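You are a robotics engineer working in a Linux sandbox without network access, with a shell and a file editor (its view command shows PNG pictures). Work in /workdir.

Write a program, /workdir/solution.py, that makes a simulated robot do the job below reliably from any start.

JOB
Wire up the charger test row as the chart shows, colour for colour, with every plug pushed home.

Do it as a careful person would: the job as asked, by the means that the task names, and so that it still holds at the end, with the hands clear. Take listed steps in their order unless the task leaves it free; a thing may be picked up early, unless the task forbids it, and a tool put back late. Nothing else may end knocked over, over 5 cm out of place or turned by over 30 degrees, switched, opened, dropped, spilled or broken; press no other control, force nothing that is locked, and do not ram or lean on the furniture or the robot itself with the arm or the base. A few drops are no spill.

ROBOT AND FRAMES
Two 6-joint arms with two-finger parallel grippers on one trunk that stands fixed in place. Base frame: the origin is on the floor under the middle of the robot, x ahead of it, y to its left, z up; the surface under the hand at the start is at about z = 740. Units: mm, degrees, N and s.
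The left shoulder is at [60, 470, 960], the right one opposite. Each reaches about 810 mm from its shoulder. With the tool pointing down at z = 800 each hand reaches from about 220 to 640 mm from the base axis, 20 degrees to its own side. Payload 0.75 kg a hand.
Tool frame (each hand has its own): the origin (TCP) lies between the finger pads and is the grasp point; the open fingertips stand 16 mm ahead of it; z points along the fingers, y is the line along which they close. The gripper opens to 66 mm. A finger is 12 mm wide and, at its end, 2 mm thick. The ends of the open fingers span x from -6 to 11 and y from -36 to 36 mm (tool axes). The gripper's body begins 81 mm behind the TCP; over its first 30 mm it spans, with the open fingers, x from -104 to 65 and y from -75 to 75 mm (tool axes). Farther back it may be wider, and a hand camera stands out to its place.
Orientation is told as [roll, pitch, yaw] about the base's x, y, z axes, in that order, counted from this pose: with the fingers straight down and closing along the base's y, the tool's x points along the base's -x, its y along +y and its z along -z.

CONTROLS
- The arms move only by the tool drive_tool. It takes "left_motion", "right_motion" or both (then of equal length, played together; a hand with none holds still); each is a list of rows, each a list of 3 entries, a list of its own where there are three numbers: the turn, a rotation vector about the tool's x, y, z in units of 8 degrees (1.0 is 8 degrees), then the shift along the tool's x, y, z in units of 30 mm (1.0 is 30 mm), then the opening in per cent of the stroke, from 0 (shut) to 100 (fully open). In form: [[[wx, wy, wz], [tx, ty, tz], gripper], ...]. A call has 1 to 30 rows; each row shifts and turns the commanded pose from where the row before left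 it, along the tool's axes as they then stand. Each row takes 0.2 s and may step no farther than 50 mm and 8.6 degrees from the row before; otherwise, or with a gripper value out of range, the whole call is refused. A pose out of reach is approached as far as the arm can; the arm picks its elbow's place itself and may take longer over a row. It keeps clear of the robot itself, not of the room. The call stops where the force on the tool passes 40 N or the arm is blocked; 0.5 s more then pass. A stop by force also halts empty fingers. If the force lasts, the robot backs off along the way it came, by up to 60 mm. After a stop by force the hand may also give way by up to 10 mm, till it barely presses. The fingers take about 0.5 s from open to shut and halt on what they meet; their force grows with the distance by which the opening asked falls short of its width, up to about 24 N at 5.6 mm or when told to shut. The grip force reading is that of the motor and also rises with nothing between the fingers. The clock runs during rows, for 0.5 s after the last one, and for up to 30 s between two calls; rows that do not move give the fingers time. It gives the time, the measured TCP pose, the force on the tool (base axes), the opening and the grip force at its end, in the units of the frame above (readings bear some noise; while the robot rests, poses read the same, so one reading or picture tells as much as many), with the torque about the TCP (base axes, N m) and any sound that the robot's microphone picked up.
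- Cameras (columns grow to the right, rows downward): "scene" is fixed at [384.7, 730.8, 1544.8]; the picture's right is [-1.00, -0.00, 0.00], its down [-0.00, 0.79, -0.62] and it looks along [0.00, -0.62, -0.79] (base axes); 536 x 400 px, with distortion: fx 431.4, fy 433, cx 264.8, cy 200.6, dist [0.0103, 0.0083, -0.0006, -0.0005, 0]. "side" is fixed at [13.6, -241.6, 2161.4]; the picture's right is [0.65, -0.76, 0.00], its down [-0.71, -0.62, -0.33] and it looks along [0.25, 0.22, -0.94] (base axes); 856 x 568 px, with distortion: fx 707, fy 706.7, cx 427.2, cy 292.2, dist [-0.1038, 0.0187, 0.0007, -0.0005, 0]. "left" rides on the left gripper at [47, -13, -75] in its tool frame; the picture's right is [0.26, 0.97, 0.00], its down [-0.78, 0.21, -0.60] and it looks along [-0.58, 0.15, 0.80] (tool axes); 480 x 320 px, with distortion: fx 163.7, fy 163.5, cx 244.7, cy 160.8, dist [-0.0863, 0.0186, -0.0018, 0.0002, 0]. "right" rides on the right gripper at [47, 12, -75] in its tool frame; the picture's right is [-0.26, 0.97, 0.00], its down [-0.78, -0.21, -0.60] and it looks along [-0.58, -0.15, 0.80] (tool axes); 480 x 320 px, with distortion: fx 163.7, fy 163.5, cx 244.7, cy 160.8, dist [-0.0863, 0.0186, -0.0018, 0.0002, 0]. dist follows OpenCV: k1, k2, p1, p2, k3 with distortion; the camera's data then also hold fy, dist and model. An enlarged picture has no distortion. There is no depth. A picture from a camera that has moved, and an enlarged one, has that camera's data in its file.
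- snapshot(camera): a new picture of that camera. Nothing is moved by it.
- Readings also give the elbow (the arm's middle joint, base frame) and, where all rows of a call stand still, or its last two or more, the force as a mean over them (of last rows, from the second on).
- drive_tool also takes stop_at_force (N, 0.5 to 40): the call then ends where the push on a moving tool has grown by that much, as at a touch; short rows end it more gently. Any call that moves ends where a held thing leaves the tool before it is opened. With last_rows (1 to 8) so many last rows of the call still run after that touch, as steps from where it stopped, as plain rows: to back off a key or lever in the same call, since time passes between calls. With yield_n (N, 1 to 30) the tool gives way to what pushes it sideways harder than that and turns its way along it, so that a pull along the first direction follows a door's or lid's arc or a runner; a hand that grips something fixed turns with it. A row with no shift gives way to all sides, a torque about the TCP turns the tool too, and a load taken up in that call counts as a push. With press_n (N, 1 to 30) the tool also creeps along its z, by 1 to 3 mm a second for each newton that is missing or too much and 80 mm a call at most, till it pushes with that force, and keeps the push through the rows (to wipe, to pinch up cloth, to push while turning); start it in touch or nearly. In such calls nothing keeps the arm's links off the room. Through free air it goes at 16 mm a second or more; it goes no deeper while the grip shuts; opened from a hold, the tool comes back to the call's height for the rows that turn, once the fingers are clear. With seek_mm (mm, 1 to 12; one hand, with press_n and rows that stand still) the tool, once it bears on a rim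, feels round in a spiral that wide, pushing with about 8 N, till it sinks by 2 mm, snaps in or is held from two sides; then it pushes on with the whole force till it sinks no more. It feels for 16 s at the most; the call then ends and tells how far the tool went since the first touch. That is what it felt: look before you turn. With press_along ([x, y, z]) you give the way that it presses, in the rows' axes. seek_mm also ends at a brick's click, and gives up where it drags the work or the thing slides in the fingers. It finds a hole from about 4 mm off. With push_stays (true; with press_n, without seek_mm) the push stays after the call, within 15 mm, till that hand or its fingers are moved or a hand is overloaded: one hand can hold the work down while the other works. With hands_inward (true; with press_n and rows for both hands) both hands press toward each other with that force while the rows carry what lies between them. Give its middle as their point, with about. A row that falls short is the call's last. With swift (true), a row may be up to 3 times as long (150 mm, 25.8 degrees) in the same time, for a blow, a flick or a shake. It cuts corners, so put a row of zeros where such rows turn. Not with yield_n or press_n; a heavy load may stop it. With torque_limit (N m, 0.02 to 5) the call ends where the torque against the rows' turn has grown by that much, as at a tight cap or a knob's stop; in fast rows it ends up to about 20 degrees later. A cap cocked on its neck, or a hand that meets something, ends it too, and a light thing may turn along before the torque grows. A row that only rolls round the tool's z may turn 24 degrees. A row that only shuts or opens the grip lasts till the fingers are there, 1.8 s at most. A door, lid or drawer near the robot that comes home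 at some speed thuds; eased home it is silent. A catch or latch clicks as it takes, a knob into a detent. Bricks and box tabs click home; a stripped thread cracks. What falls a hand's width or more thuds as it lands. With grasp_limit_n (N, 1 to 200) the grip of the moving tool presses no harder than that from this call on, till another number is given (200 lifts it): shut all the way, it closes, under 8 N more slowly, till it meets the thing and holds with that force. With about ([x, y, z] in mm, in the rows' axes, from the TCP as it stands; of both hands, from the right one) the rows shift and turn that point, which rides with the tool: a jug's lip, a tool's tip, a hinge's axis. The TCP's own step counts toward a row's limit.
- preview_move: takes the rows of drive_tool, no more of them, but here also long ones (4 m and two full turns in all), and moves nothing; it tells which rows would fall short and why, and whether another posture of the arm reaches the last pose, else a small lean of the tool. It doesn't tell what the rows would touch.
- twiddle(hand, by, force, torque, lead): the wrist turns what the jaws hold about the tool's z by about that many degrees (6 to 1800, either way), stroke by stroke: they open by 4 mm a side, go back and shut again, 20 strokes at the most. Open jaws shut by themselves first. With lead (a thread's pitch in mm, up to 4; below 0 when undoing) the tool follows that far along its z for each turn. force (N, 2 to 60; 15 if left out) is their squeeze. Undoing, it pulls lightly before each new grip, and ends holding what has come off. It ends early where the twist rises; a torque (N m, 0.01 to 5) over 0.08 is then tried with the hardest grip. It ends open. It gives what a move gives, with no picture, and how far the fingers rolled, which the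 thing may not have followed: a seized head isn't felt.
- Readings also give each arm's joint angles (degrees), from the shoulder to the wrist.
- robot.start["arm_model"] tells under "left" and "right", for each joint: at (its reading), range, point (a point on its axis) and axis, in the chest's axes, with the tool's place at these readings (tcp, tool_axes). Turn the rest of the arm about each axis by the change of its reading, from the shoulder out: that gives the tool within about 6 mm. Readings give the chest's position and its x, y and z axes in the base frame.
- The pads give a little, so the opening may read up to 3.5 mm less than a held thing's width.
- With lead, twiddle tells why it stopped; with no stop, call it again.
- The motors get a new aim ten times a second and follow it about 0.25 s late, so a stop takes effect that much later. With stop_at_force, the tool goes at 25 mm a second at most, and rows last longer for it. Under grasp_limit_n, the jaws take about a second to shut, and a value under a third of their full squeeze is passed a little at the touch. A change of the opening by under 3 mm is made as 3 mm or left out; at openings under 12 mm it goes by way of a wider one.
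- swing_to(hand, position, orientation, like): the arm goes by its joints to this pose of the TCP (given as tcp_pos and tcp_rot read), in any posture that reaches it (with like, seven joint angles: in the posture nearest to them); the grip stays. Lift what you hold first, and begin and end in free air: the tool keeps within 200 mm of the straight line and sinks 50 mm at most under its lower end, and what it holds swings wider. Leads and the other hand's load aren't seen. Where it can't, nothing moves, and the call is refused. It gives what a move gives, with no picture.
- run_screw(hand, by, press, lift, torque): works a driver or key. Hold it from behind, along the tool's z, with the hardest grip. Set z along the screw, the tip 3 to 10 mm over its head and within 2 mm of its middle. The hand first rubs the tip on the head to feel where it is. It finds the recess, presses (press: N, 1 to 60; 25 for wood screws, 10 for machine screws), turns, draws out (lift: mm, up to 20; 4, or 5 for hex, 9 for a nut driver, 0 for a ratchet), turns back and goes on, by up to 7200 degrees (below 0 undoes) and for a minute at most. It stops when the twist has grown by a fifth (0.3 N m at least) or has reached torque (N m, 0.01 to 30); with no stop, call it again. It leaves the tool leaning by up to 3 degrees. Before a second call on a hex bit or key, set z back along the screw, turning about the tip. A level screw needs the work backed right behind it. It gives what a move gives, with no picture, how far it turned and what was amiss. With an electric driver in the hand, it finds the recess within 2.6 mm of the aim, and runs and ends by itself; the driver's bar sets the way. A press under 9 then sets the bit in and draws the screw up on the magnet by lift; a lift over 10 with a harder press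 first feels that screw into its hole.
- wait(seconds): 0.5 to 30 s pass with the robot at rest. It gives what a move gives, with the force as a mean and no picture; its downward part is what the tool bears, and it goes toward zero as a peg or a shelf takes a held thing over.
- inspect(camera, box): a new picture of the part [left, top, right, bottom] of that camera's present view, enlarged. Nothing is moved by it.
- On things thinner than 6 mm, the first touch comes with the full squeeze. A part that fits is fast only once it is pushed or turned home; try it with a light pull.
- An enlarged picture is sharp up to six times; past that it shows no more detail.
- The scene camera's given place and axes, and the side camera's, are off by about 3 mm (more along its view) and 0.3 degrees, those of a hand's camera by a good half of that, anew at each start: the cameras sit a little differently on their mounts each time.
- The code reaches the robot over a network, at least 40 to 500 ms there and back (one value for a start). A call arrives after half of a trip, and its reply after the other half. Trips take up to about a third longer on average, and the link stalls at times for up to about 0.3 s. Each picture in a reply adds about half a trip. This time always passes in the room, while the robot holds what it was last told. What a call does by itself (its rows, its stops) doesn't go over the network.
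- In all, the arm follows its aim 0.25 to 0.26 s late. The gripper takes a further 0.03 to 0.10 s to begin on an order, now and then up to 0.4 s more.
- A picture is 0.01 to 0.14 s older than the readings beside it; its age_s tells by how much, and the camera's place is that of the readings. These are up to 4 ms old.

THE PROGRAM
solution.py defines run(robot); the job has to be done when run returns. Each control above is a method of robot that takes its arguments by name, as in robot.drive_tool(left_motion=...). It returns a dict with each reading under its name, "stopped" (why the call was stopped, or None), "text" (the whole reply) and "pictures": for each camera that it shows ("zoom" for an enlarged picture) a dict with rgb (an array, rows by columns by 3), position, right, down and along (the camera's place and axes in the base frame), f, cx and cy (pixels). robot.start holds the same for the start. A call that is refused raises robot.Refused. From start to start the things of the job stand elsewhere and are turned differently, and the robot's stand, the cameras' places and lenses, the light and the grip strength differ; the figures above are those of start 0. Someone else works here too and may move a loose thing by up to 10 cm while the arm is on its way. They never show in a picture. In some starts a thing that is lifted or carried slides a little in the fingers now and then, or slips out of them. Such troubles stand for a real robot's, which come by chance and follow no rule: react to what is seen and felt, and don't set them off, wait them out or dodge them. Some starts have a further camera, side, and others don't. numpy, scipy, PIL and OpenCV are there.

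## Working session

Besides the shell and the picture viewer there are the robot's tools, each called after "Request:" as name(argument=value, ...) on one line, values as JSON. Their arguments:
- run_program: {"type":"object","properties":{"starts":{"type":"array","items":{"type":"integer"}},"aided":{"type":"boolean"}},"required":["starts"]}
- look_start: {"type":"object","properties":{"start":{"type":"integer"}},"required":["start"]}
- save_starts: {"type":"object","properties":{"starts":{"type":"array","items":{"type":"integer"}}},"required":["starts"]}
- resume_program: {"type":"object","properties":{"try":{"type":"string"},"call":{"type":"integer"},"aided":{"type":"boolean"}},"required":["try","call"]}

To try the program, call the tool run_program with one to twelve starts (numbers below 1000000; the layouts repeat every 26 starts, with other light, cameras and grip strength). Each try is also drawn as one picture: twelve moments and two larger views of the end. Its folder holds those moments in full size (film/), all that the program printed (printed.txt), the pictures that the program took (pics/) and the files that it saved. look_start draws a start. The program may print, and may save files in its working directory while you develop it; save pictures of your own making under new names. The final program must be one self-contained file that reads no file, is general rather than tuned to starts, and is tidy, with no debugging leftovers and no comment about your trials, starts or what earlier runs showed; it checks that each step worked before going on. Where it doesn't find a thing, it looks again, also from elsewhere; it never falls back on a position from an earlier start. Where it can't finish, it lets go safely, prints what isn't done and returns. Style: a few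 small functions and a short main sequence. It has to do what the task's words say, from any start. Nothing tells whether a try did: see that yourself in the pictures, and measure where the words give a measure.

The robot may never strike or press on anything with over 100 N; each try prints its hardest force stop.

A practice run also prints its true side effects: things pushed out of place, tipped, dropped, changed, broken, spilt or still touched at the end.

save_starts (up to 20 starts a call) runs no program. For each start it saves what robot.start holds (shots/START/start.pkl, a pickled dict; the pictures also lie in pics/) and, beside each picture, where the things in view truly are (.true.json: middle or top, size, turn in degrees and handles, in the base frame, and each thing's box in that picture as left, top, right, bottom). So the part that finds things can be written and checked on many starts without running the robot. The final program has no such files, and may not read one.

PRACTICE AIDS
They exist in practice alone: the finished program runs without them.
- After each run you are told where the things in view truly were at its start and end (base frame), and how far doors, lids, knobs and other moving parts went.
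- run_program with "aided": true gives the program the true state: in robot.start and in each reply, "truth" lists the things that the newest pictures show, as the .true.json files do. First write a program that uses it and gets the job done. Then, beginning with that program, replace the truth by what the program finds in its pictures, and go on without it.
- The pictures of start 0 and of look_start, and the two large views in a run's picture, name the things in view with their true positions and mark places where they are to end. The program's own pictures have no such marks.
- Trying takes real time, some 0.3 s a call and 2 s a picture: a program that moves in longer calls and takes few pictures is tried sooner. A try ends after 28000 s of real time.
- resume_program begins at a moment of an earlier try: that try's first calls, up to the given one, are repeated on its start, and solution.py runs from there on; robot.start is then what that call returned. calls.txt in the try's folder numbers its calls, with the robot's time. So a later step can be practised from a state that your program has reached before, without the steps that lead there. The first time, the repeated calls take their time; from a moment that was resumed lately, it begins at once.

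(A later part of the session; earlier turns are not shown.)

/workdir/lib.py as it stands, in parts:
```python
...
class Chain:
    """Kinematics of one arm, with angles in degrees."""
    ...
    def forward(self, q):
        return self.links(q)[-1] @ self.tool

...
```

```bash
cd /workdir && cat > r3.py <<'E'
import pickle,sys,glob,numpy as np
from lib import *
np.set_printoptions(precision=1,suppress=True,linewidth=200)
st=pickle.load(open('shots/0/start.pkl','rb'))
C={s:Chain(st,s) for s in('left','right')}
for d in sorted(glob.glob(sys.argv[1])):
    R=pickle.load(open(d+'/rec.pkl','rb'))['drives']
    for i,(s,aim,q,f,m,t,o) in enumerate(R):
        if aim is None: continue
        e=C[s].forward(aim)[:3,3]-C[s].forward(q)[:3,3]
        if np.linalg.norm(e)>float(sys.argv[2]):
            p=R[i-1]
            print(d[-7:],round(t,1),s[0],'e',e,'aim-q',aim-q,'q',q,'dq',(q-p[2])[:3],'F',f,'dt',round(t-p[5],1))
E
python3 r3.py 'runs/031*' 27 | cut -c1-230
```

```text
start10 140.8 r e [ 2.4  2.5 27.7] aim-q [-0.1 -3.2  1.   0.1 -0.  -0.3] q [ 53.5  46.4  76.5  21.7  32.4 -32. ] dq [-0.7 -5.7  5.7] F [11.3, 17.8, -8.4] dt 2.3
start10 452.1 l e [25.4 13.  -1. ] aim-q [-2.4  0.9 -1.  -1.8 -0.5  0.2] q [ 62.8  56.7  59.5 -44.2  51.1  77.1] dq [ 0.   0.1 -0.1] F [-22.2, 16.3, 3.1] dt 1.0
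start10 453.2 l e [27.4 15.8  0.3] aim-q [-2.6  0.9 -1.  -2.1 -0.   0.4] q [ 62.4  56.8  59.2 -44.2  50.6  76.9] dq [-0.4  0.1 -0.3] F [-22.8, 17.6, 1.2] dt 1.1
start10 633.2 l e [20.9  6.6 21.2] aim-q [-1.9 -1.5 -1.3 -1.1  0.5  0.3] q [ 44.2  33.5 105.1 -58.3  24.   84.7] dq [-0.3  0.2 -0.5] F [-18.9, 6.3, -8.3] dt 1.4
start10 941.0 l e [25.1 13.1  3.9] aim-q [-2.6  0.5 -1.1 -1.5 -0.5 -0.2] q [ 55.3  42.3  77.6 -34.7  44.6  66.2] dq [-0.1  0.  -0.1] F [-23.9, 14.6, 1.7] dt 1.1
start10 942.2 l e [29.3 15.   6. ] aim-q [-3.   0.4 -1.3 -1.7 -0.6 -0.1] q [ 55.3  42.3  77.6 -34.7  44.6  66.1] dq [0. 0. 0.] F [-27.1, 14.0, -0.4] dt 1.2
start10 943.4 l e [29.7 13.8 19.1] aim-q [-2.8 -1.  -1.2 -1.8 -0.2  0.1] q [ 54.9  42.4  77.4 -34.7  44.1  65.9] dq [-0.4  0.1 -0.2] F [-20.6, 9.4, -8.1] dt 1.2
start10 1657.5 l e [22.6  5.  15.6] aim-q [-1.7 -1.  -0.5 -1.4 -2.2 -0.1] q [42.9 39.1 87.2 -0.2 34.9 34. ] dq [ 0.   0.  -0.1] F [-29.5, 15.1, 2.9] dt 1.0
start10 1810.6 l e [26.7  1.9 16.4] aim-q [-1.6 -0.5 -2.  -1.9 -2.2  0.3] q [ 31.2  31.6 101.3 -15.2  35.   32.9] dq [-0.1  0.   0. ] F [-36.6, 8.4, 3.9] dt 3.2
start10 2091.3 r e [ 2.9  9.2 37.6] aim-q [ 0.1 -3.2 -0.6 -0.   0.6 -0.3] q [ 65.2  58.6  47.8 -11.1  63.2  48.9] dq [ 0.3 -3.7  1.7] F [-1.7, -4.5, -7.8] dt 2.1
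start10 2741.7 r e [ 25.7 -13.5   4.8] aim-q [-2.6  0.4 -1.2 -2.1 -0.2  0.5] q [ 55.1  44.7  80.  -36.3  45.7  91.1] dq [-0.3  0.3 -0.7] F [-21.5, -11.2, -1.6] dt 1.1
start12 191.7 l e [19.2  2.1 25.8] aim-q [-0.6 -1.5 -1.6 -1.  -1.2  1. ] q [16.1 39.2 90.5 -6.7 24.9 17.5] dq [-0.1  0.1 -0.2] F [-27.4, 4.7, -8.1] dt 1.0
start12 438.1 l e [21.4 16.7  3. ] aim-q [-2.   0.3 -0.5 -1.8 -1.3  0.7] q [42.1 56.4 60.4  1.3 24.7 44.1] dq [-0.1  0.1 -0.2] F [-29.4, 15.7, -0.7] dt 0.8
start12 467.9 l e [24.4 20.9  1.8] aim-q [-2.6  0.4 -0.7 -0.5 -1.  -0.5] q [41.9 56.6 60.5  1.8 23.6 45.3] dq [ 0.   0.1 -0.2] F [-30.4, 15.6, -0.2] dt 0.8
start12 468.7 l e [27.8 22.8  5.1] aim-q [-2.8  0.2 -0.7 -1.6 -1.3  0.6] q [41.7 56.8 60.2  2.8 23.7 44.2] dq [-0.2  0.2 -0.3] F [-33.0, 14.8, 0.5] dt 0.8
start12 469.8 l e [34.7 23.7 20.7] aim-q [-3.2 -0.9 -0.9 -1.5 -1.5  0.5] q [41.7 56.8 60.1  2.7 23.7 44.3] dq [ 0.   0.  -0.1] F [-31.6, 10.6, -6.0] dt 1.1
start12 470.8 l e [29.7 29.3  3.9] aim-q [-3.3  0.  -0.4 -1.3 -0.9  0.1] q [41.6 57.  60.   2.4 22.9 44.7] dq [-0.1  0.2 -0.1] F [-9.3, -6.7, -3.5] dt 1.0
start12 562.2 l e [22.5 10.2 25.3] aim-q [-1.8 -1.5 -1.2 -1.6 -1.   0.4] q [ 34.3  47.5  73.7 -19.4  35.1  44.8] dq [-0.2  0.1 -0.4] F [-24.7, 6.6, -8.5] dt 1.0
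start12 870.9 r e [22.6 -8.5 25.4] aim-q [-1.9 -1.6 -1.6 -2.3  0.2  0.9] q [ 33.5  35.9 102.  -61.7  25.4  97.1] dq [-0.2  0.1 -0.3] F [-23.4, -2.9, -6.6] dt 1.0
start12 975.2 r e [ 4.8  6.8 31.3] aim-q [ 0.1 -2.7 -0.8 -0.1  0.7 -0.2] q [53.6 58.5 45.9 -4.2 76.8 61.3] dq [ 0.1 -2.8 -1.1] F [-1.2, -2.6, -7.8] dt 1.8
start12 1065.6 r e [-10.7  -9.1 -27.6] aim-q [-0.1  2.7  0.5  0.7 -0.2 -0.2] q [ 41.4  42.5  94.3 -55.3  31.3  96.8] dq [ 0.   0.  -0.1] F [-10.6, -7.2, 21.6] dt 0.8
start12 1067.0 r e [-10.8  -8.8 -27.5] aim-q [-0.   2.7  0.6  0.1 -0.2  0.5] q [ 41.3  42.5  94.2 -54.7  31.3  96.1] dq [-0.1  0.  -0.1] F [-12.2, -7.5, 20.2] dt 1.4
start12 1090.1 r e [ 21.2 -19.8   6.9] aim-q [-2.4 -0.1 -0.6 -2.2 -0.4  0.9] q [ 42.2  49.1  72.  -33.9  42.   73.6] dq [-0.3  0.2 -0.3] F [-23.7, -6.3, -2.9] dt 0.8
start12 1121.1 l e [-1.2 -9.4 31.2] aim-q [ 0.4 -3.1 -0.1  0.5  0.6  0.1] q [ 64.   60.8  48.9 -28.   73.3  94.4] dq [ 1.6 -2.3  1. ] F [9.4, -16.4, -8.3] dt 2.1
start12 1251.3 l e [ -8.9   8.1 -24.4] aim-q [0.3 2.5 0.1 0.8 0.2 0.2] q [ 67.9  59.8  55.  -25.4  78.1 119.1] dq [-0.1  0.1 -0.1] F [-6.3, 18.0, 10.8] dt 0.8
start12 1252.1 l e [ -9.5   9.8 -29.2] aim-q [0.2 3.1 0.1 1.  0.1 0.2] q [ 67.9  59.8  55.  -25.4  78.1 119.1] dq [0. 0. 0.] F [1.8, -8.2, 15.9] dt 0.8
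start12 1252.9 l e [-10.4  12.4 -33.8] aim-q [0.1 3.5 0.3 1.2 0.  0.1] q [ 68.   59.8  55.  -25.5  78.1 119.2] dq [0.1 0.  0. ] F [2.4, -7.5, 16.7] dt 0.8
start12 1254.3 l e [-10.   12.1 -33.8] aim-q [ 0.1  3.4  0.5  1.1 -0.3  0.3] q [ 68.   59.9  54.8 -25.4  78.4 119. ] dq [ 0.   0.1 -0.2] F [-6.1, 14.2, 18.1] dt 1.4
start12 1288.2 l e [22.  11.3 13.4] aim-q [-1.8 -0.3 -1.1 -1.5 -1.3  0.3] q [38.2 51.7 65.8 -6.2 33.  41.8] dq [-0.1  0.1  0. ] F [-29.8, 12.5, -0.5] dt 0.7
start12 1289.0 l e [25.4 14.2 15.9] aim-q [-2.2 -0.5 -1.2 -1.6 -1.5 -0.1] q [38.2 51.8 65.7 -6.2 32.9 42.2] dq [ 0.   0.1 -0.1] F [-30.9, 10.9, -0.9] dt 0.8
start12 1290.1 l e [27.1 12.9 29. ] aim-q [-2.2 -1.6 -1.3 -1.4 -1.1  0.1] q [38.  51.8 65.5 -6.4 32.4 42. ] dq [-0.2  0.  -0.2] F [-28.2, 10.1, -9.0] dt 1.1
start12 1397.5 l e [ 0.7 -6.4 27.3] aim-q [ 0.1 -2.8  0.5  0.  -0.3 -0.1] q [ 69.3  57.5  48.3 -16.1  66.5  71.1] dq [ 0.4 -3.9  0.2] F [-0.5, 1.2, -8.1] dt 2.0
start12 1553.2 l e [ 2.9 -7.2 28.1] aim-q [ 0.1 -2.3 -0.8  0.2  0.7 -0.1] q [53.8 56.2 49.6 -1.4 70.1 48.2] dq [ 0.  -3.8  0.1] F [4.9, -6.7, -8.7] dt 1.8
start12 1613.8 r e [ -8.  -11.8 -29.7] aim-q [ 0.1  2.7  0.2  2.1  0.4 -2. ] q [ 60.   46.   88.9 -62.2  23.2  90.5] dq [ 0.1  0.  -0.1] F [-4.5, -4.5, 18.2] dt 0.8
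start12 1614.6 r e [ -8.2 -15.8 -35.6] aim-q [-0.2  3.2  0.4  2.3  0.3 -2.1] q [ 60.   46.   88.8 -62.3  23.3  90.6] dq [ 0.   0.  -0.1] F [-4.3, -5.4, 20.0] dt 0.8
start12 1616.0 r e [ -8.3 -15.3 -34.8] aim-q [-0.2  3.1  0.4  2.5  0.2 -2.4] q [ 60.   46.1  88.8 -62.5  23.4  90.9] dq [0.  0.1 0. ] F [-4.0, -6.3, 20.8] dt 1.4
start12 1672.1 r e [ 23.  -20.1   5.1] aim-q [-2.3  0.5 -1.2 -1.9  0.2  0.1] q [ 49.3  55.9  53.9 -38.7  53.   77.8] dq [ 0.   0.  -0.1] F [-20.5, -7.6, -0.2] dt 0.8
start12 1673.1 r e [ 26.4 -24.1   7.4] aim-q [-2.7  0.3 -1.  -2.5  0.2  0.7] q [ 49.1  56.   53.6 -38.4  52.9  77.2] dq [-0.2  0.1 -0.3] F [-27.8, -12.0, -0.4] dt 1.0
start12 1673.9 r e [ 31.1 -27.8  10. ] aim-q [-3.2  0.2 -1.2 -2.8  0.   0.8] q [ 49.   56.1  53.4 -38.3  53.   77.1] dq [-0.1  0.1 -0.2] F [-35.3, -16.9, -2.8] dt 0.8
start12 1674.7 r e [ 27.2 -24.6   9.2] aim-q [-2.8  0.  -0.9 -2.5  0.   0.4] q [ 49.   56.2  53.3 -38.3  53.   77.4] dq [ 0.   0.1 -0.1] F [-22.4, -3.8, -0.2] dt 0.8
start12 1675.7 r e [ 36.6 -28.6  25.1] aim-q [-3.6 -1.  -1.4 -3.1 -0.   0.4] q [ 49.   56.2  53.3 -38.2  53.   77.5] dq [0. 0. 0.] F [-20.4, 3.4, -5.3] dt 1.0
start12 1676.7 r e [ 34.9 -35.6   7.9] aim-q [-3.8  0.2 -0.7 -3.2  0.   0.3] q [ 49.   56.2  53.2 -38.2  52.9  77.6] dq [ 0.   0.  -0.1] F [-21.7, 4.9, 0.9] dt 1.0
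start12 1678.0 r e [ 40.3 -33.3  27. ] aim-q [-4.  -1.1 -1.5 -3.2  0.1  0.5] q [ 48.9  56.2  53.2 -38.3  52.8  77.4] dq [-0.1  0.   0. ] F [-17.5, 7.6, -8.2] dt 1.3
start12 1679.0 r e [ 37.9 -39.7  10.4] aim-q [-4.3  0.1 -1.1 -2.9  0.4  0.4] q [ 48.8  56.2  53.4 -38.7  52.4  77.5] dq [-0.1  0.   0.2] F [-15.2, 11.6, -2.1] dt 1.0
start12 1680.0 r e [ 42.4 -38.7  28.1] aim-q [-4.5 -1.1 -1.7 -3.1  0.7  0.4] q [ 48.6  56.2  53.4 -38.7  52.1  77.5] dq [-0.2  0.   0. ] F [-19.7, 7.5, -8.8] dt 1.0
start12 1866.6 l e [22.6 13.  12.4] aim-q [-2.  -0.1 -1.5 -1.5 -0.9 -0. ] q [ 37.9  51.7  65.2 -18.2  40.4  45.4] dq [-0.1  0.2 -0.3] F [-32.9, 12.6, 0.0] dt 0.8
start12 2115.0 l e [19.2  2.5 27.1] aim-q [-0.9 -1.4 -1.8 -1.4 -1.   0.2] q [ 23.1  35.2  91.9 -19.8  23.2  36.8] dq [-0.2  0.1 -0.2] F [-23.8, 6.0, -8.8] dt 1.0
start12 2158.2 l e [23.1 12.2 11.5] aim-q [-2.   0.  -1.5 -1.1 -1.1 -0.9] q [ 41.4  55.2  59.1 -20.4  41.9  46.6] dq [-0.1  0.   0. ] F [-24.2, 9.3, 7.1] dt 0.8
start12 2159.1 l e [26.6 14.9 14.1] aim-q [-2.4 -0.1 -1.7 -1.3 -1.2 -0.9] q [ 41.4  55.2  59.1 -20.4  41.8  46.6] dq [0. 0. 0.] F [-30.2, 11.4, 6.8] dt 0.9
start12 2160.1 l e [31.5 14.4 29.5] aim-q [-2.6 -1.4 -1.8 -1.5 -1.3 -1.1] q [ 41.4  55.2  59.1 -20.3  41.8  46.8] dq [0. 0. 0.] F [-30.3, 9.3, -0.6] dt 1.0
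start12 2161.1 l e [28. 20. 14.] aim-q [-2.7 -0.2 -1.4 -1.7 -0.8 -1.1] q [ 41.3  55.2  59.3 -20.2  41.2  46.8] dq [-0.1  0.   0.2] F [-10.0, -9.9, 7.6] dt 1.0
start14 285.9 r e [-11.1 -12.7 -21.2] aim-q [-0.1  1.3  1.3 -0.1  0.9  0.5] q [45.4 42.4 89.9 -4.3 20.6 11.1] dq [-0.1 -0.1  0. ] F [7.5, 7.0, 7.8] dt 1.4
start14 319.2 r e [ 20.2 -16.2   8.2] aim-q [-2.2 -0.3 -0.6 -1.9 -0.8  0.4] q [ 40.2  45.5  77.3 -26.5  40.4  67. ] dq [-0.3  0.4 -0.6] F [-28.5, -7.8, -2.2] dt 0.9
start14 550.3 l e [24.  18.9  6.3] aim-q [-2.4 -0.1 -0.3 -1.4 -0.8  1. ] q [ 46.5  58.7  57.3 -17.4  24.7  62.7] dq [-0.1  0.2 -0.3] F [-29.1, 18.7, 2.2] dt 1.0
start14 551.3 l e [29.  21.5  9.4] aim-q [-2.9 -0.2 -0.7 -1.3 -1.   0.6] q [ 46.5  58.8  57.2 -17.6  24.7  63.1] dq [ 0.   0.1 -0.1] F [-30.9, 17.9, 1.9] dt 1.0
start14 552.5 l e [31.3 20.5 23.6] aim-q [-2.9 -1.5 -0.5 -2.2 -0.9  1.6] q [ 46.2  58.9  56.8 -16.8  24.5  62.1] dq [-0.3  0.1 -0.4] F [-24.2, 7.3, -5.4] dt 1.2
start14 553.6 l e [31.  28.3  6.9] aim-q [-3.3 -0.3 -0.2 -2.1 -0.7  1.1] q [ 46.1  59.   56.7 -17.   24.2  62.6] dq [-0.1  0.1 -0.1] F [-21.5, 2.3, 1.5] dt 1.1
start14 810.5 r e [ 3.   9.7 27.8] aim-q [ 0.2 -2.7 -0.5  0.2  0.3  0.1] q [ 58.2  55.5  58.9 -27.9  72.  104.4] dq [ 1.9 -2.2 -0.1] F [-1.3, -3.5, -6.8] dt 2.0
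start14 861.3 r e [ 20.9 -17.    3.6] aim-q [-2.3  0.5 -1.1 -1.7 -0.1  0.5] q [ 44.7  49.5  70.6 -32.2  43.3  73.5] dq [-0.1  0.   0. ] F [-26.9, -7.9, 1.7] dt 1.0
start14 862.2 r e [ 21.8 -19.9   5.7] aim-q [-2.4  0.2 -1.  -1.8  0.3  0.5] q [ 44.4  49.7  70.3 -32.3  42.8  73.5] dq [-0.3  0.2 -0.3] F [-25.9, -8.0, 0.0] dt 0.9
start14 1487.9 l e [23.7 13.4 14. ] aim-q [-2.2 -0.3 -1.2 -1.9 -1.1  0.9] q [ 37.6  47.5  76.8 -15.   25.2  48.5] dq [ 0.   0.1 -0.1] F [-30.1, 11.8, 0.7] dt 0.9
start14 1489.1 l e [26.6 12.4 27.1] aim-q [-2.2 -1.6 -1.2 -1.8 -1.2  0.8] q [ 37.5  47.5  76.5 -15.1  25.1  48.6] dq [-0.1  0.  -0.3] F [-31.3, 10.2, -4.9] dt 1.2
start14 1490.3 l e [22.9 17.1 12.8] aim-q [-2.4 -0.5 -0.8 -1.9 -1.   1. ] q [ 37.3  47.6  76.4 -15.1  24.8  48.4] dq [-0.2  0.1 -0.1] F [-24.8, 5.0, 0.4] dt 1.2
start14 1637.3 l e [19.9  6.  18. ] aim-q [-1.2 -0.8 -1.3 -0.9 -1.9  0.1] q [23.9 42.6 81.5 -9.1 37.1 25.8] dq [-0.1  0.  -0.1] F [-23.8, 4.1, -4.9] dt 1.0
start14 1638.5 l e [25.3  5.4 33. ] aim-q [-1.3 -2.2 -1.5 -1.4 -2.   0.6] q [23.8 42.7 81.4 -8.7 37.1 25.3] dq [-0.1  0.1 -0.1] F [-33.5, 7.4, -10.4] dt 1.2
start14 1639.7 l e [20.6  9.2 18.4] aim-q [-1.5 -1.  -0.9 -1.3 -2.2 -0. ] q [23.8 42.7 81.3 -8.8 37.1 25.9] dq [ 0.   0.  -0.1] F [-20.6, 1.7, -3.8] dt 1.2
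start14 2079.2 l e [19.4  1.8 29.8] aim-q [-0.4 -1.8 -1.6 -1.  -1.7  0.8] q [11.1 32.2 95.3 -3.1 25.7  8.4] dq [-0.1  0.1 -0.3] F [-24.5, 2.4, -8.4] dt 1.2
start14 2157.5 r e [ 21.2 -21.    0.3] aim-q [-2.4  0.5 -0.5 -2.  -0.1  0.4] q [ 48.2  55.8  59.8 -36.8  47.5  78.5] dq [-0.4  0.1 -0.3] F [-25.4, -11.8, 0.9] dt 1.0
start16 169.1 r e [20.8 -0.7 22.8] aim-q [-1.1 -1.8 -1.6 -2.   1.4  0.5] q [  30.1   21.2  134.8 -110.    26.   143.9] dq [ 0.   0.1 -0.1] F [-32.8, -3.4, -0.3] dt 1.1
start16 173.6 r e [25.8 -2.8 27.7] aim-q [-1.4 -2.  -2.2 -0.8  1.9 -0.7] q [  29.9   21.2  134.8 -111.4   26.   145.1] dq [-0.1  0.   0. ] F [-34.0, -0.1, -1.8] dt 1.1
start16 228.4 r e [23.4  0.7 23.6] aim-q [-1.5 -1.6 -2.1 -1.4  1.7 -0.5] q [  32.7   24.   138.9 -125.3   37.2  163.2] dq [0. 0. 0.] F [-32.6, -3.7, -4.6] dt 1.0
start16 230.3 r e [26.  -0.2 26.3] aim-q [-1.7 -1.7 -2.3 -1.5  1.9 -0.5] q [  32.8   24.   138.8 -125.3   37.2  163.2] dq [ 0.1  0.  -0.1] F [-35.3, -1.1, -5.1] dt 1.0
start16 540.7 r e [ 22.8 -14.3   4.1] aim-q [-2.3  0.3 -0.9 -1.5 -0.1  0. ] q [ 55.6  54.4  60.9 -32.4  55.5  80.8] dq [-0.1  0.1 -0.1] F [-22.8, -15.4, 3.1] dt 0.9
start16 541.5 r e [ 27.9 -19.2   5.3] aim-q [-2.8  0.1 -0.7 -1.9 -0.2  0.1] q [ 55.5  54.5  60.6 -32.3  55.5  80.7] dq [-0.1  0.1 -0.3] F [-29.7, -17.6, 2.0] dt 0.8
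start16 542.2 r e [ 29.1 -20.5   7.1] aim-q [-3.  -0.1 -0.5 -2.1 -0.3  0.4] q [ 55.1  54.8  60.  -32.3  55.5  80.4] dq [-0.4  0.3 -0.6] F [-28.5, -15.0, 0.5] dt 0.7
start16 973.7 r e [ 4.9  3.5 26.9] aim-q [-0.2 -2.7  0.6 -0.5 -0.2  0.6] q [ 57.9  56.1  62.  -30.6  34.9  91.3] dq [-0.2 -0.1  0. ] F [2.8, 3.1, -8.5] dt 1.3
start16 974.7 r e [ 5.9  3.2 27.9] aim-q [-0.2 -2.8  0.7 -0.7 -0.4  0.6] q [ 57.8  56.   61.6 -30.4  35.1  91.3] dq [-0.1 -0.1 -0.4] F [-0.8, -0.6, -8.1] dt 1.0
start16 1007.8 r e [ 27.9 -19.8   8.7] aim-q [-2.8 -0.7  0.3 -1.8 -0.5 -0. ] q [ 56.   56.8  58.8 -30.1  35.1  91.9] dq [ 0.   0.1 -0.2] F [-17.1, -3.9, 0.6] dt 0.8
start16 1008.6 r e [ 34.  -23.9  11.7] aim-q [-3.3 -0.8  0.  -2.2 -0.2  0.1] q [ 55.9  56.9  58.8 -30.   34.8  91.8] dq [-0.1  0.1  0. ] F [-20.6, -3.9, 1.6] dt 0.8
start16 1009.4 r e [ 37.7 -27.3  12.8] aim-q [-3.8 -0.9 -0.1 -1.7 -0.  -0.1] q [ 55.8  57.   58.8 -30.6  34.6  92. ] dq [-0.1  0.1  0. ] F [-22.9, -8.3, -0.9] dt 0.8
start16 1010.3 r e [ 42.4 -27.7  26.9] aim-q [-4.1 -2.2  0.1 -1.8 -0.1  0.1] q [ 55.7  57.2  58.5 -30.6  34.7  91.8] dq [-0.1  0.2 -0.3] F [-21.4, -0.3, -5.1] dt 0.9
start16 1011.3 r e [ 42.2 -35.1   9.5] aim-q [-4.5 -0.9  0.4 -1.9 -0.1 -0. ] q [ 55.6  57.2  58.5 -30.6  34.6  91.9] dq [-0.1  0.   0. ] F [-21.6, -1.6, -0.2] dt 1.0
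start16 1012.5 r e [ 49.6 -33.5  27.2] aim-q [-4.9 -2.1  0.1 -2.4 -0.5  0.5] q [ 55.6  57.2  58.1 -30.2  35.   91.4] dq [ 0.   0.  -0.4] F [-35.0, -17.6, -5.9] dt 1.2
start16 1013.2 r e [ 43.9 -29.6  24. ] aim-q [-4.3 -2.   0.2 -2.4 -0.5  0.5] q [ 55.6  57.2  58.1 -30.   35.   91.4] dq [0. 0. 0.] F [-28.9, -10.8, -4.1] dt 0.7
start16 1014.2 r e [ 50.2 -40.   13. ] aim-q [-5.2 -1.1  0.4 -2.6 -0.4  0.1] q [ 55.6  57.3  58.1 -30.1  34.9  91.8] dq [0.  0.1 0. ] F [-22.8, 3.2, 0.6] dt 1.0
start16 1017.7 r e [ 53.8 -44.1  15.5] aim-q [-5.7 -1.2 -0.  -2.1  0.4  0.5] q [ 55.4  57.3  58.4 -30.9  34.1  91.4] dq [-0.2  0.   0.3] F [-18.2, 12.3, -4.4] dt 3.5
start16 1919.2 r e [ 21.3 -19.1   2.2] aim-q [-2.2 -0.1  0.2 -1.7  0.2  0.7] q [ 55.   55.   60.  -27.4  45.1  81.8] dq [-0.2  0.1  0. ] F [-20.2, -11.7, 1.0] dt 0.8
start16 1920.0 r e [ 27.7 -24.6   3.9] aim-q [-3.  -0.3  0.1 -1.9  0.2  0.6] q [ 54.9  55.1  59.9 -27.5  45.   81.9] dq [-0.1  0.1 -0.1] F [-21.1, -6.2, -1.1] dt 0.8
start16 1920.7 r e [ 32.2 -28.4   4.6] aim-q [-3.5 -0.4  0.2 -2.1  0.1  0.6] q [ 54.9  55.2  59.6 -27.5  45.1  81.9] dq [ 0.   0.1 -0.3] F [-28.7, -15.2, 1.0] dt 0.7
start16 1921.7 r e [ 35.6 -26.3  19.2] aim-q [-3.5 -1.6  0.1 -2.4  0.1  0.8] q [ 54.6  55.3  59.4 -27.3  45.   81.7] dq [-0.3  0.1 -0.2] F [-26.4, -9.0, -7.4] dt 1.0
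start16 1922.7 r e [ 35.4 -35.4   2.5] aim-q [-4.  -0.4  0.6 -2.4  0.3  0.6] q [ 54.5  55.3  59.3 -27.4  44.8  81.9] dq [-0.1  0.  -0.1] F [-24.3, -3.6, -0.4] dt 1.0
start16 2292.1 r e [ 4.5  4.3 27.8] aim-q [-0.2 -2.9  0.7  0.4 -0.2 -0.4] q [ 62.3  53.   65.5  38.8  46.3 -49.8] dq [-0.9 -6.2  7.1] F [8.6, 18.5, -7.6] dt 1.8
start16 2324.4 r e [ 2.4  5.3 31.4] aim-q [-0.  -2.9 -0.1  0.3  0.8 -0.4] q [ 71.7  55.9  57.4 -30.7  47.5  66.5] dq [ 0.8 -5.7  4.8] F [4.9, 12.3, -8.2] dt 2.0
start16 2447.3 l e [21.6  4.8 20.5] aim-q [-1.8 -1.  -1.7 -2.  -0.3  0.7] q [ 42.1  30.2 101.1 -40.   24.5  74.7] dq [-0.2  0.  -0.2] F [-25.9, 8.1, -5.4] dt 0.9
start16 2617.1 r e [23.4  1.2 14.4] aim-q [-0.4 -0.3 -2.1 -0.4 -2.4  0.2] q [  3.2  11.1 132.7 -21.9  15.8  35.1] dq [-0.1  0.1 -0.2] F [-37.5, 1.4, 9.2] dt 5.8
start18 239.9 l e [25.9 18.6  1.3] aim-q [-2.6  0.2 -0.  -2.4 -0.6  0.3] q [ 56.9  53.1  63.6 -31.3  47.   72.1] dq [-0.1  0.1 -0.2] F [-20.5, 8.7, 1.1] dt 0.8
start18 240.8 l e [27.2 21.2  3.3] aim-q [-2.8 -0.1  0.2 -2.5 -0.4  0.4] q [ 56.6  53.4  63.1 -31.3  46.7  72. ] dq [-0.3  0.3 -0.5] F [-24.1, 13.3, 0.1] dt 0.9
start18 673.8 r e [ 3.6  6.  26.8] aim-q [ 0.  -2.5 -0.6 -0.   0.7 -0.4] q [ 60.   60.7  43.1 -14.3  90.2 128. ] dq [ 0.5 -1.8 -3.4] F [-1.1, -3.2, -7.5] dt 2.3
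start18 836.4 l e [ -5.6  11.8 -28.5] aim-q [-0.1  2.7  0.2  0.4  0.4 -0.2] q [ 59.8  45.5  83.2 -15.2  27.6  29.3] dq [0. 0. 0.] F [-8.0, 11.2, 16.8] dt 0.8
start18 837.2 l e [ -7.3  15.6 -34.6] aim-q [-0.2  3.2  0.5  0.4  0.6 -0. ] q [ 59.8  45.5  83.1 -15.1  27.6  29.1] dq [ 0.   0.  -0.1] F [-6.4, 7.2, 20.1] dt 0.8
start18 838.7 l e [ -7.5  15.6 -34.6] aim-q [-0.2  3.2  0.5  0.5  0.6 -0.4] q [ 59.8  45.5  83.1 -15.2  27.6  29.5] dq [0. 0. 0.] F [-5.8, 9.5, 20.7] dt 1.5
start18 992.2 l e [31.   6.6 18.9] aim-q [-2.5 -0.6 -1.8 -2.3 -1.5 -0.3] q [ 50.4  43.1  80.1 -25.3  40.7  64.2] dq [ 0.1  0.2 -0.4] F [-35.1, 17.9, 1.6] dt 4.1
start18 993.0 l e [27.4  6.2 16.6] aim-q [-2.2 -0.5 -1.5 -2.1 -1.2 -0.3] q [ 50.4  43.1  80.1 -25.2  40.6  64.2] dq [0. 0. 0.] F [-30.0, 11.3, 2.4] dt 0.8
start18 994.0 l e [28.7 13.   5.2] aim-q [-2.7  0.5 -1.2 -2.5 -1.4 -0.4] q [ 50.4  43.2  80.1 -25.2  40.6  64.3] dq [0.  0.1 0. ] F [-29.0, 8.6, 9.7] dt 1.0
start18 1038.1 l e [32.4  8.8 22.2] aim-q [-2.8 -1.  -1.7 -2.  -1.2 -0.1] q [ 50.5  43.4  79.6 -25.3  41.3  63.6] dq [ 0.   0.1 -0.1] F [-26.7, 6.8, -1.0] dt 2.7
start18 1039.1 l e [30.1 15.1  7.5] aim-q [-3.   0.2 -1.2 -2.2 -1.2 -0.1] q [ 50.5  43.4  79.6 -25.3  41.2  63.6] dq [0. 0. 0.] F [-30.2, 7.7, 6.8] dt 1.0
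start18 1041.6 l e [34.  16.2 10.5] aim-q [-3.3  0.1 -1.4 -2.5 -1.2  0. ] q [ 50.4  43.4  79.6 -25.2  41.1  63.5] dq [-0.1  0.   0. ] F [-33.7, 8.8, 5.3] dt 2.5
start18 1044.2 l e [38.4 18.4 13.8] aim-q [-3.7 -0.2 -1.6 -2.8 -1.3  0.1] q [ 50.4  43.5  79.5 -25.1  41.   63.4] dq [ 0.   0.1 -0.1] F [-37.7, 10.4, 4.9] dt 2.6
start18 1654.4 r e [-2.1 -5.9 33.5] aim-q [-0.  -2.9  0.5 -0.9 -1.   0.7] q [ 74.9  36.6  52.3 -49.1  38.8  54.2] dq [ 10.6 -14.9  -7.3] F [-0.8, -1.3, -7.6] dt 6.4
start18 1807.9 r e [ 20.7 -18.    2.5] aim-q [-2.3  0.  -0.  -2.   0.1  0.4] q [ 55.4  44.1  73.7 -33.4  51.8  80.5] dq [-0.1  0.   0. ] F [-13.8, 1.7, -0.5] dt 0.9
start18 1808.7 r e [ 26.1 -22.4   3.9] aim-q [-2.9 -0.  -0.1 -2.2  0.2  0.4] q [ 55.4  44.1  73.6 -33.4  51.7  80.5] dq [ 0.   0.  -0.1] F [-16.9, -3.5, -2.9] dt 0.8
start18 1809.5 r e [ 28.9 -23.8   6. ] aim-q [-3.1 -0.2 -0.1 -2.8  0.   0.9] q [ 55.2  44.2  73.4 -33.1  51.8  80. ] dq [-0.2  0.1 -0.2] F [-25.3, -12.7, -2.9] dt 0.8
start18 1810.6 r e [ 34.6 -24.6  18.6] aim-q [-3.6 -1.3 -0.2 -3.  -0.   0.9] q [ 55.2  44.2  73.3 -33.   51.8  80. ] dq [ 0.   0.  -0.1] F [-20.8, 0.1, -7.6] dt 1.1
start18 1811.6 r e [ 33.2 -31.5   4.1] aim-q [-3.9 -0.2  0.4 -3.2  0.   0.7] q [ 55.2  44.2  73.3 -33.   51.7  80.2] dq [0. 0. 0.] F [-21.9, 1.2, -1.4] dt 1.0
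start18 1812.7 r e [ 39.7 -28.2  20.4] aim-q [-4.2 -1.4 -0.4 -3.3 -0.1  0.9] q [ 55.2  44.2  73.2 -33.   51.8  80. ] dq [ 0.   0.  -0.1] F [-28.8, -8.7, -8.2] dt 1.1
start18 1813.8 r e [ 37.9 -33.7   6.1] aim-q [-4.3 -0.2  0.1 -3.4 -0.2  0.7] q [ 55.1  44.2  73.2 -33.   51.8  80.2] dq [-0.1  0.   0. ] F [-23.8, 4.6, 0.3] dt 1.1
start18 1814.8 r e [ 44.7 -30.9  23.5] aim-q [-4.7 -1.5 -0.5 -3.6 -0.3  0.8] q [ 55.1  44.3  73.1 -33.   51.9  80.1] dq [ 0.   0.1 -0.1] F [-29.1, -2.1, -8.3] dt 1.0
start18 1815.9 r e [ 43.  -37.8   8.3] aim-q [-4.9 -0.4  0.1 -3.7 -0.2  0.6] q [ 55.1  44.3  73.1 -33.   51.8  80.3] dq [0. 0. 0.] F [-23.7, 8.8, -0.9] dt 1.1
start18 1938.1 r e [19.1 -6.  18.9] aim-q [-1.9 -1.6 -1.1 -1.2  0.3 -0.2] q [ 44.2  30.3 109.3 -49.   30.6  92.8] dq [-0.4  0.  -0.4] F [-23.0, -5.0, -10.7] dt 1.0
start18 1998.7 r e [ 26.3 -20.    0.2] aim-q [-2.8  0.6 -0.6 -2.5 -0.1  0.4] q [ 55.3  45.2  71.6 -32.1  53.7  79.8] dq [-0.1  0.   0. ] F [-18.9, -2.8, 0.0] dt 0.8
start18 1999.5 r e [ 30.4 -23.4   1. ] aim-q [-3.2  0.6 -0.6 -2.7 -0.2  0.4] q [ 55.3  45.2  71.5 -32.1  53.7  79.8] dq [ 0.   0.  -0.1] F [-24.5, -8.2, 0.1] dt 0.8
start18 2000.6 r e [ 33.8 -22.   14.5] aim-q [-3.3 -0.7 -0.5 -3.1 -0.3  0.7] q [ 55.1  45.3  71.3 -31.8  53.8  79.5] dq [-0.2  0.1 -0.2] F [-28.6, -10.9, -6.5] dt 1.1
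start18 2001.6 r e [ 30.9 -29.1  -1. ] aim-q [-3.5  0.5  0.1 -3.3 -0.1  0.7] q [ 54.8  45.3  71.1 -31.8  53.5  79.5] dq [-0.3  0.  -0.2] F [-21.2, -1.1, -0.5] dt 1.0
start18 2118.9 r e [ 4.8  9.6 41.8] aim-q [-0.  -3.7 -0.2 -0.1  0.2  0.3] q [ 64.5  59.6  47.1   7.   59.  -22.5] dq [-0.2 -4.   2.9] F [-2.9, -3.8, -6.6] dt 2.0
start18 2318.3 l e [25.2  9.4 10.2] aim-q [-2.4  0.2 -1.9 -1.6 -0.2 -0.2] q [ 48.   38.9  91.8 -38.   31.3  74.2] dq [ 0.   0.1 -0.1] F [-22.3, 6.7, 0.8] dt 0.8
start18 2319.3 l e [25.8  6.6 20.9] aim-q [-2.2 -1.  -1.7 -1.7 -0.2  0.1] q [ 47.6  38.9  91.4 -38.   31.3  73.9] dq [-0.4  0.  -0.4] F [-21.5, 7.2, -6.9] dt 1.0
start18 2436.0 l e [ 2.8 -5.8 28.3] aim-q [ 0.  -2.6 -0.4 -0.1  0.6 -0.4] q [ 64.7  59.5  44.7 -20.   79.   94.5] dq [ 0.6 -2.8 -1.5] F [0.3, 0.3, -7.5] dt 1.8
start19 689.2 r e [ 25.9 -22.4   1.9] aim-q [-2.8  0.5 -0.9 -1.7  0.2  0.5] q [ 51.3  55.1  60.1 -32.3  50.1  74.2] dq [-0.1  0.2 -0.3] F [-28.6, -14.1, 1.5] dt 0.8
start19 690.0 r e [ 27.4 -25.2   3.9] aim-q [-3.1  0.1 -0.4 -2.  -0.1  0.4] q [ 51.   55.6  59.2 -32.2  50.3  74.3] dq [-0.3  0.5 -0.9] F [-25.2, -10.5, -0.7] dt 0.8
start19 1179.5 l e [26.4 13.9  8.9] aim-q [-2.4  0.2 -1.3 -1.7 -1.   0.5] q [ 47.3  51.5  66.8 -18.2  32.9  62.3] dq [ 0.   0.  -0.1] F [-29.2, 16.4, 3.1] dt 0.8
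start19 1180.3 l e [26.4 15.6 11.7] aim-q [-2.4 -0.2 -1.2 -1.7 -0.5  0.4] q [ 47.   51.8  66.4 -18.4  32.3  62.4] dq [-0.3  0.3 -0.4] F [-20.1, 5.5, -0.9] dt 0.8
start19 1393.3 l e [ 2.6 -9.1 25.5] aim-q [ 0.3 -1.8 -1.6 -0.1  0.9 -0.5] q [ 60.5  54.2  53.   -6.6  77.7 120.7] dq [ 0.  -3.4 -1.1] F [1.4, -0.4, -6.9] dt 2.0
start19 1455.5 r e [-1.9  8.6 29.1] aim-q [ 0.4 -2.6 -0.  -0.1  0.2  0.4] q [ 70.7  58.1  54.1 -30.2  48.3  58.4] dq [ 1.  -6.8  8.6] F [8.7, 25.4, -7.2] dt 1.8
start19 1819.1 r e [ 25.1 -17.7   0.6] aim-q [-2.6  0.9 -1.3 -1.8 -0.9 -0. ] q [ 45.   44.8  69.4 -18.6  52.2  60.2] dq [-0.1  0.  -0.1] F [-23.3, -5.9, 0.1] dt 0.8
start19 1819.9 r e [ 25.8 -19.5   3.1] aim-q [-2.7  0.7 -1.4 -2.  -0.4  0.3] q [ 44.6  44.9  69.4 -18.6  51.6  59.9] dq [-0.4  0.1  0. ] F [-26.9, -9.9, -4.3] dt 0.8
start19 1941.0 r e [ 3.9  6.  30.3] aim-q [-0.1 -2.6 -0.5  0.2  0.7  0.3] q [ 58.   54.5  54.8  10.7  56.  -31.7] dq [-0.2 -4.7  2.1] F [0.8, 2.4, -7.9] dt 2.0
start19 2400.3 r e [ 24.  -11.4  17.9] aim-q [-2.2 -1.  -1.3 -2.7 -0.5  1.1] q [ 36.7  34.3  98.2 -27.5  31.9  65.4] dq [-0.1  0.  -0.1] F [-22.8, -0.6, -5.9] dt 0.9
start19 2401.3 r e [ 20.1 -17.    6.2] aim-q [-2.5  0.  -0.8 -2.5 -0.5  1.2] q [ 36.7  34.4  98.2 -27.8  31.8  65.3] dq [0.  0.1 0. ] F [-25.2, -1.6, -0.8] dt 1.0
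start19 2402.3 r e [ 27.4 -13.7  20.5] aim-q [-2.6 -1.2 -1.5 -2.8 -0.7  1.2] q [ 36.6  34.4  98.  -27.5  31.9  65.3] dq [-0.1  0.  -0.2] F [-30.9, -3.3, -5.7] dt 1.0
start19 2403.7 r e [ 22.3 -17.7   8.4] aim-q [-2.7 -0.1 -1.  -2.7 -0.6  1.4] q [ 36.4  34.5  97.9 -27.7  31.7  65.1] dq [-0.2  0.1 -0.1] F [-31.9, -3.5, -0.4] dt 1.4
_start4 875.5 r e [ 25.8 -18.3   2.3] aim-q [-2.5  0.6 -1.2 -1.4  0.2  0.8] q [ 52.2  56.2  62.2 -35.2  28.8  95. ] dq [-0.1 -0.1  0. ] F [-18.2, -6.2, 1.4] dt 1.1
_start4 917.2 r e [ 25.3 -18.   -3.1] aim-q [-2.5  1.2 -1.5 -1.  -0.  -0.3] q [ 52.5  56.4  62.  -37.   29.2  97.9] dq [-0.1  0.   0. ] F [-20.6, -10.1, 4.0] dt 1.0
_start4 918.2 r e [ 31.4 -23.3  -0.6] aim-q [-3.2  1.  -1.5 -1.7  0.   0.1] q [ 52.4  56.5  61.8 -36.5  29.2  97.5] dq [-0.1  0.1 -0.2] F [-29.5, -16.2, 4.1] dt 1.0
_start4 919.2 r e [ 32.6 -25.6   0.9] aim-q [-3.3  0.8 -1.3 -1.9  0.2  0.6] q [ 52.   56.7  61.4 -36.5  29.   97. ] dq [-0.4  0.2 -0.4] F [-27.3, -11.7, 2.6] dt 1.0
_start4 1122.1 r e [ 3.7  5.3 33. ] aim-q [-0.1 -2.2 -0.9  0.5  0.5 -0.6] q [60.2 54.5 53.6  0.3 29.9  5.6] dq [-0.1 -2.2 -1.7] F [0.4, 0.5, -6.9] dt 2.3
_start4 1483.5 r e [23.8 -6.  20.9] aim-q [-1.9 -1.  -2.2 -0.9  0.9 -0.2] q [ 37.6  31.8 114.4 -84.3  26.6 124.6] dq [-0.1  0.  -0.2] F [-21.8, 0.6, -5.0] dt 1.4
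_start4 1778.5 l e [24.9 15.1  5.5] aim-q [-2.4  0.3 -1.5  0.3  0.4 -1.4] q [ 52.8  58.   60.9 -33.   22.3  81.4] dq [ 0.1  0.2 -0.1] F [-17.1, 8.5, 0.6] dt 1.1
_start4 1779.5 l e [28.8 17.7  6.5] aim-q [-2.8  0.4 -1.7  0.1  0.4 -1.2] q [ 52.7  58.   60.8 -32.9  22.3  81.2] dq [-0.1  0.  -0.1] F [-24.1, 14.0, 3.3] dt 1.0
_start4 1780.5 l e [32.2 20.9  9.6] aim-q [-3.1 -0.  -1.4 -0.7  0.4  0.1] q [ 52.5  58.3  60.3 -32.2  22.3  79.9] dq [-0.2  0.3 -0.5] F [-24.2, 13.7, -0.3] dt 1.0
_start4 1781.6 l e [38.1 19.8 24.6] aim-q [-3.4 -1.  -1.8 -1.1  0.3 -0. ] q [ 52.3  58.3  60.1 -31.9  22.3  80. ] dq [-0.2  0.  -0.2] F [-29.2, 16.9, -5.2] dt 1.1
_start4 1854.2 l e [22.2 11.3 11.2] aim-q [-2.  -0.  -1.6 -1.5 -0.2  1. ] q [ 44.1  46.9  76.3 -31.2  36.   60.1] dq [-0.3  0.3 -0.4] F [-24.6, 10.6, -1.3] dt 1.1
_start4 1978.1 r e [ 7.2  8.4 36.8] aim-q [-0.2 -3.1 -0.6  0.1  0.3  0.1] q [ 57.6  56.   54.   11.5  58.  -27.8] dq [-0.2 -4.2  2.3] F [0.0, -1.9, -7.2] dt 2.0
_start4 2327.5 l e [-0.7 -9.5 27.5] aim-q [ 0.4 -1.6 -1.9  0.2  1.5 -0.4] q [ 70.   56.2  52.9 -15.6  54.9  40.2] dq [ 0.  -6.2  4.7] F [1.9, -4.0, -6.3] dt 2.0
_start8 149.4 r e [26.  -3.6 29.1] aim-q [-1.9 -2.3 -1.8 -1.6 -1.1 -0.3] q [ 28.   28.8 110.9 -36.1  24.1  69.7] dq [-0.1  0.   0. ] F [-21.8, 1.0, -6.6] dt 1.3
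_start8 316.5 l e [ -6.9  10.1 -31.2] aim-q [-0.2  2.8  0.2 -0.5  0.  -0.2] q [ 43.1  56.8  61.5  33.4  49.  -79.6] dq [-0.1  0.  -0.1] F [-9.6, 10.3, 17.2] dt 0.9
_start8 317.4 l e [-10.4  11.  -36.4] aim-q [ 0.1  3.2  0.3 -0.8  0.1 -0.1] q [ 43.1  56.9  61.5  33.6  49.  -79.7] dq [0.  0.1 0. ] F [-6.4, 8.7, 21.3] dt 0.9
_start8 318.9 l e [-10.1  11.  -36.1] aim-q [ 0.1  3.   0.7 -0.6 -0.4 -0.3] q [ 43.1  57.1  61.1  33.4  49.5 -79.5] dq [ 0.   0.2 -0.4] F [-16.1, 16.7, 21.3] dt 1.5
_start8 548.5 r e [ 2.   7.7 27.6] aim-q [ 0.1 -2.4 -0.6  0.5  0.4 -0.2] q [ 58.1  58.8  46.1 -19.2  70.7  71.9] dq [ 0.5 -4.2  1.2] F [1.4, 1.0, -7.9] dt 1.9
_start8 942.9 r e [ 22.8 -19.8  -5.1] aim-q [-2.4  1.  -0.7 -1.3 -0.2  0.3] q [ 49.9  56.7  58.2 -19.7  32.9  78.3] dq [-0.1  0.2 -0.2] F [-25.1, -13.5, 2.1] dt 0.9
_start8 943.8 r e [ 27.3 -24.9  -2.5] aim-q [-2.9  0.6 -0.3 -1.9 -0.3  0.8] q [ 49.7  57.2  57.4 -19.3  32.9  77.8] dq [-0.2  0.5 -0.8] F [-22.0, -7.6, -0.3] dt 0.9
_start8 944.9 r e [ 33.  -28.5  -0.9] aim-q [-3.5  0.7 -0.8 -1.5 -0.3  0.3] q [ 49.6  57.5  57.  -19.8  32.8  78.3] dq [-0.1  0.3 -0.4] F [-27.2, -12.7, -0.8] dt 1.1
_start8 946.0 r e [ 36.5 -28.   13.5] aim-q [-3.6 -0.6 -0.8 -1.9 -0.2  0. ] q [ 49.3  57.8  56.5 -19.5  32.6  78.6] dq [-0.3  0.3 -0.5] F [-23.2, -3.6, -4.4] dt 1.1
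_start8 1623.9 r e [ 21.  -17.3   3.5] aim-q [-2.4  0.3 -0.6 -1.9 -0.4  0.1] q [ 47.7  43.5  75.1 -33.3  48.8  76.9] dq [ 0.   0.1 -0.3] F [-30.0, -15.7, 1.4] dt 0.9
_start8 1624.8 r e [ 21.5 -17.6   5.7] aim-q [-2.4  0.  -0.5 -2.1 -0.5  0.6] q [ 47.3  43.8  74.6 -33.3  48.8  76.4] dq [-0.4  0.3 -0.5] F [-29.5, -13.3, -1.1] dt 0.9
_start8 1811.9 l e [23.  15.   3.6] aim-q [-2.2  0.4 -1.  -1.8 -0.9  0.4] q [ 46.3  52.7  61.7 -21.2  48.6  48.5] dq [-0.1  0.2 -0.2] F [-26.3, 12.7, 1.7] dt 0.9
_start8 1812.9 l e [27.3 17.6  5.7] aim-q [-2.5  0.4 -1.1 -2.3 -1.1  0.5] q [ 46.2  52.8  61.5 -20.9  48.6  48.4] dq [-0.1  0.1 -0.2] F [-35.5, 18.8, 0.0] dt 1.0
_start8 1813.7 l e [23.3 14.7  5. ] aim-q [-2.1  0.3 -0.9 -2.  -1.   0.4] q [ 46.1  52.8  61.5 -20.9  48.6  48.5] dq [-0.1  0.   0. ] F [-30.6, 15.9, 0.6] dt 0.8
_start8 1816.6 l e [28.  22.6  5.6] aim-q [-2.8  0.2 -0.8 -2.4 -0.7  0.7] q [ 45.9  53.   61.3 -21.   47.9  48.2] dq [-0.2  0.2 -0.2] F [-27.9, 6.8, 1.3] dt 2.9
_start8 2233.8 r e [ 21.6 -10.   19.5] aim-q [-2.1 -1.2 -1.3 -2.1  0.1  0.3] q [ 37.8  34.7 101.3 -46.4  29.4  85.5] dq [-0.2  0.1 -0.3] F [-26.3, -2.6, -4.2] dt 1.1
```

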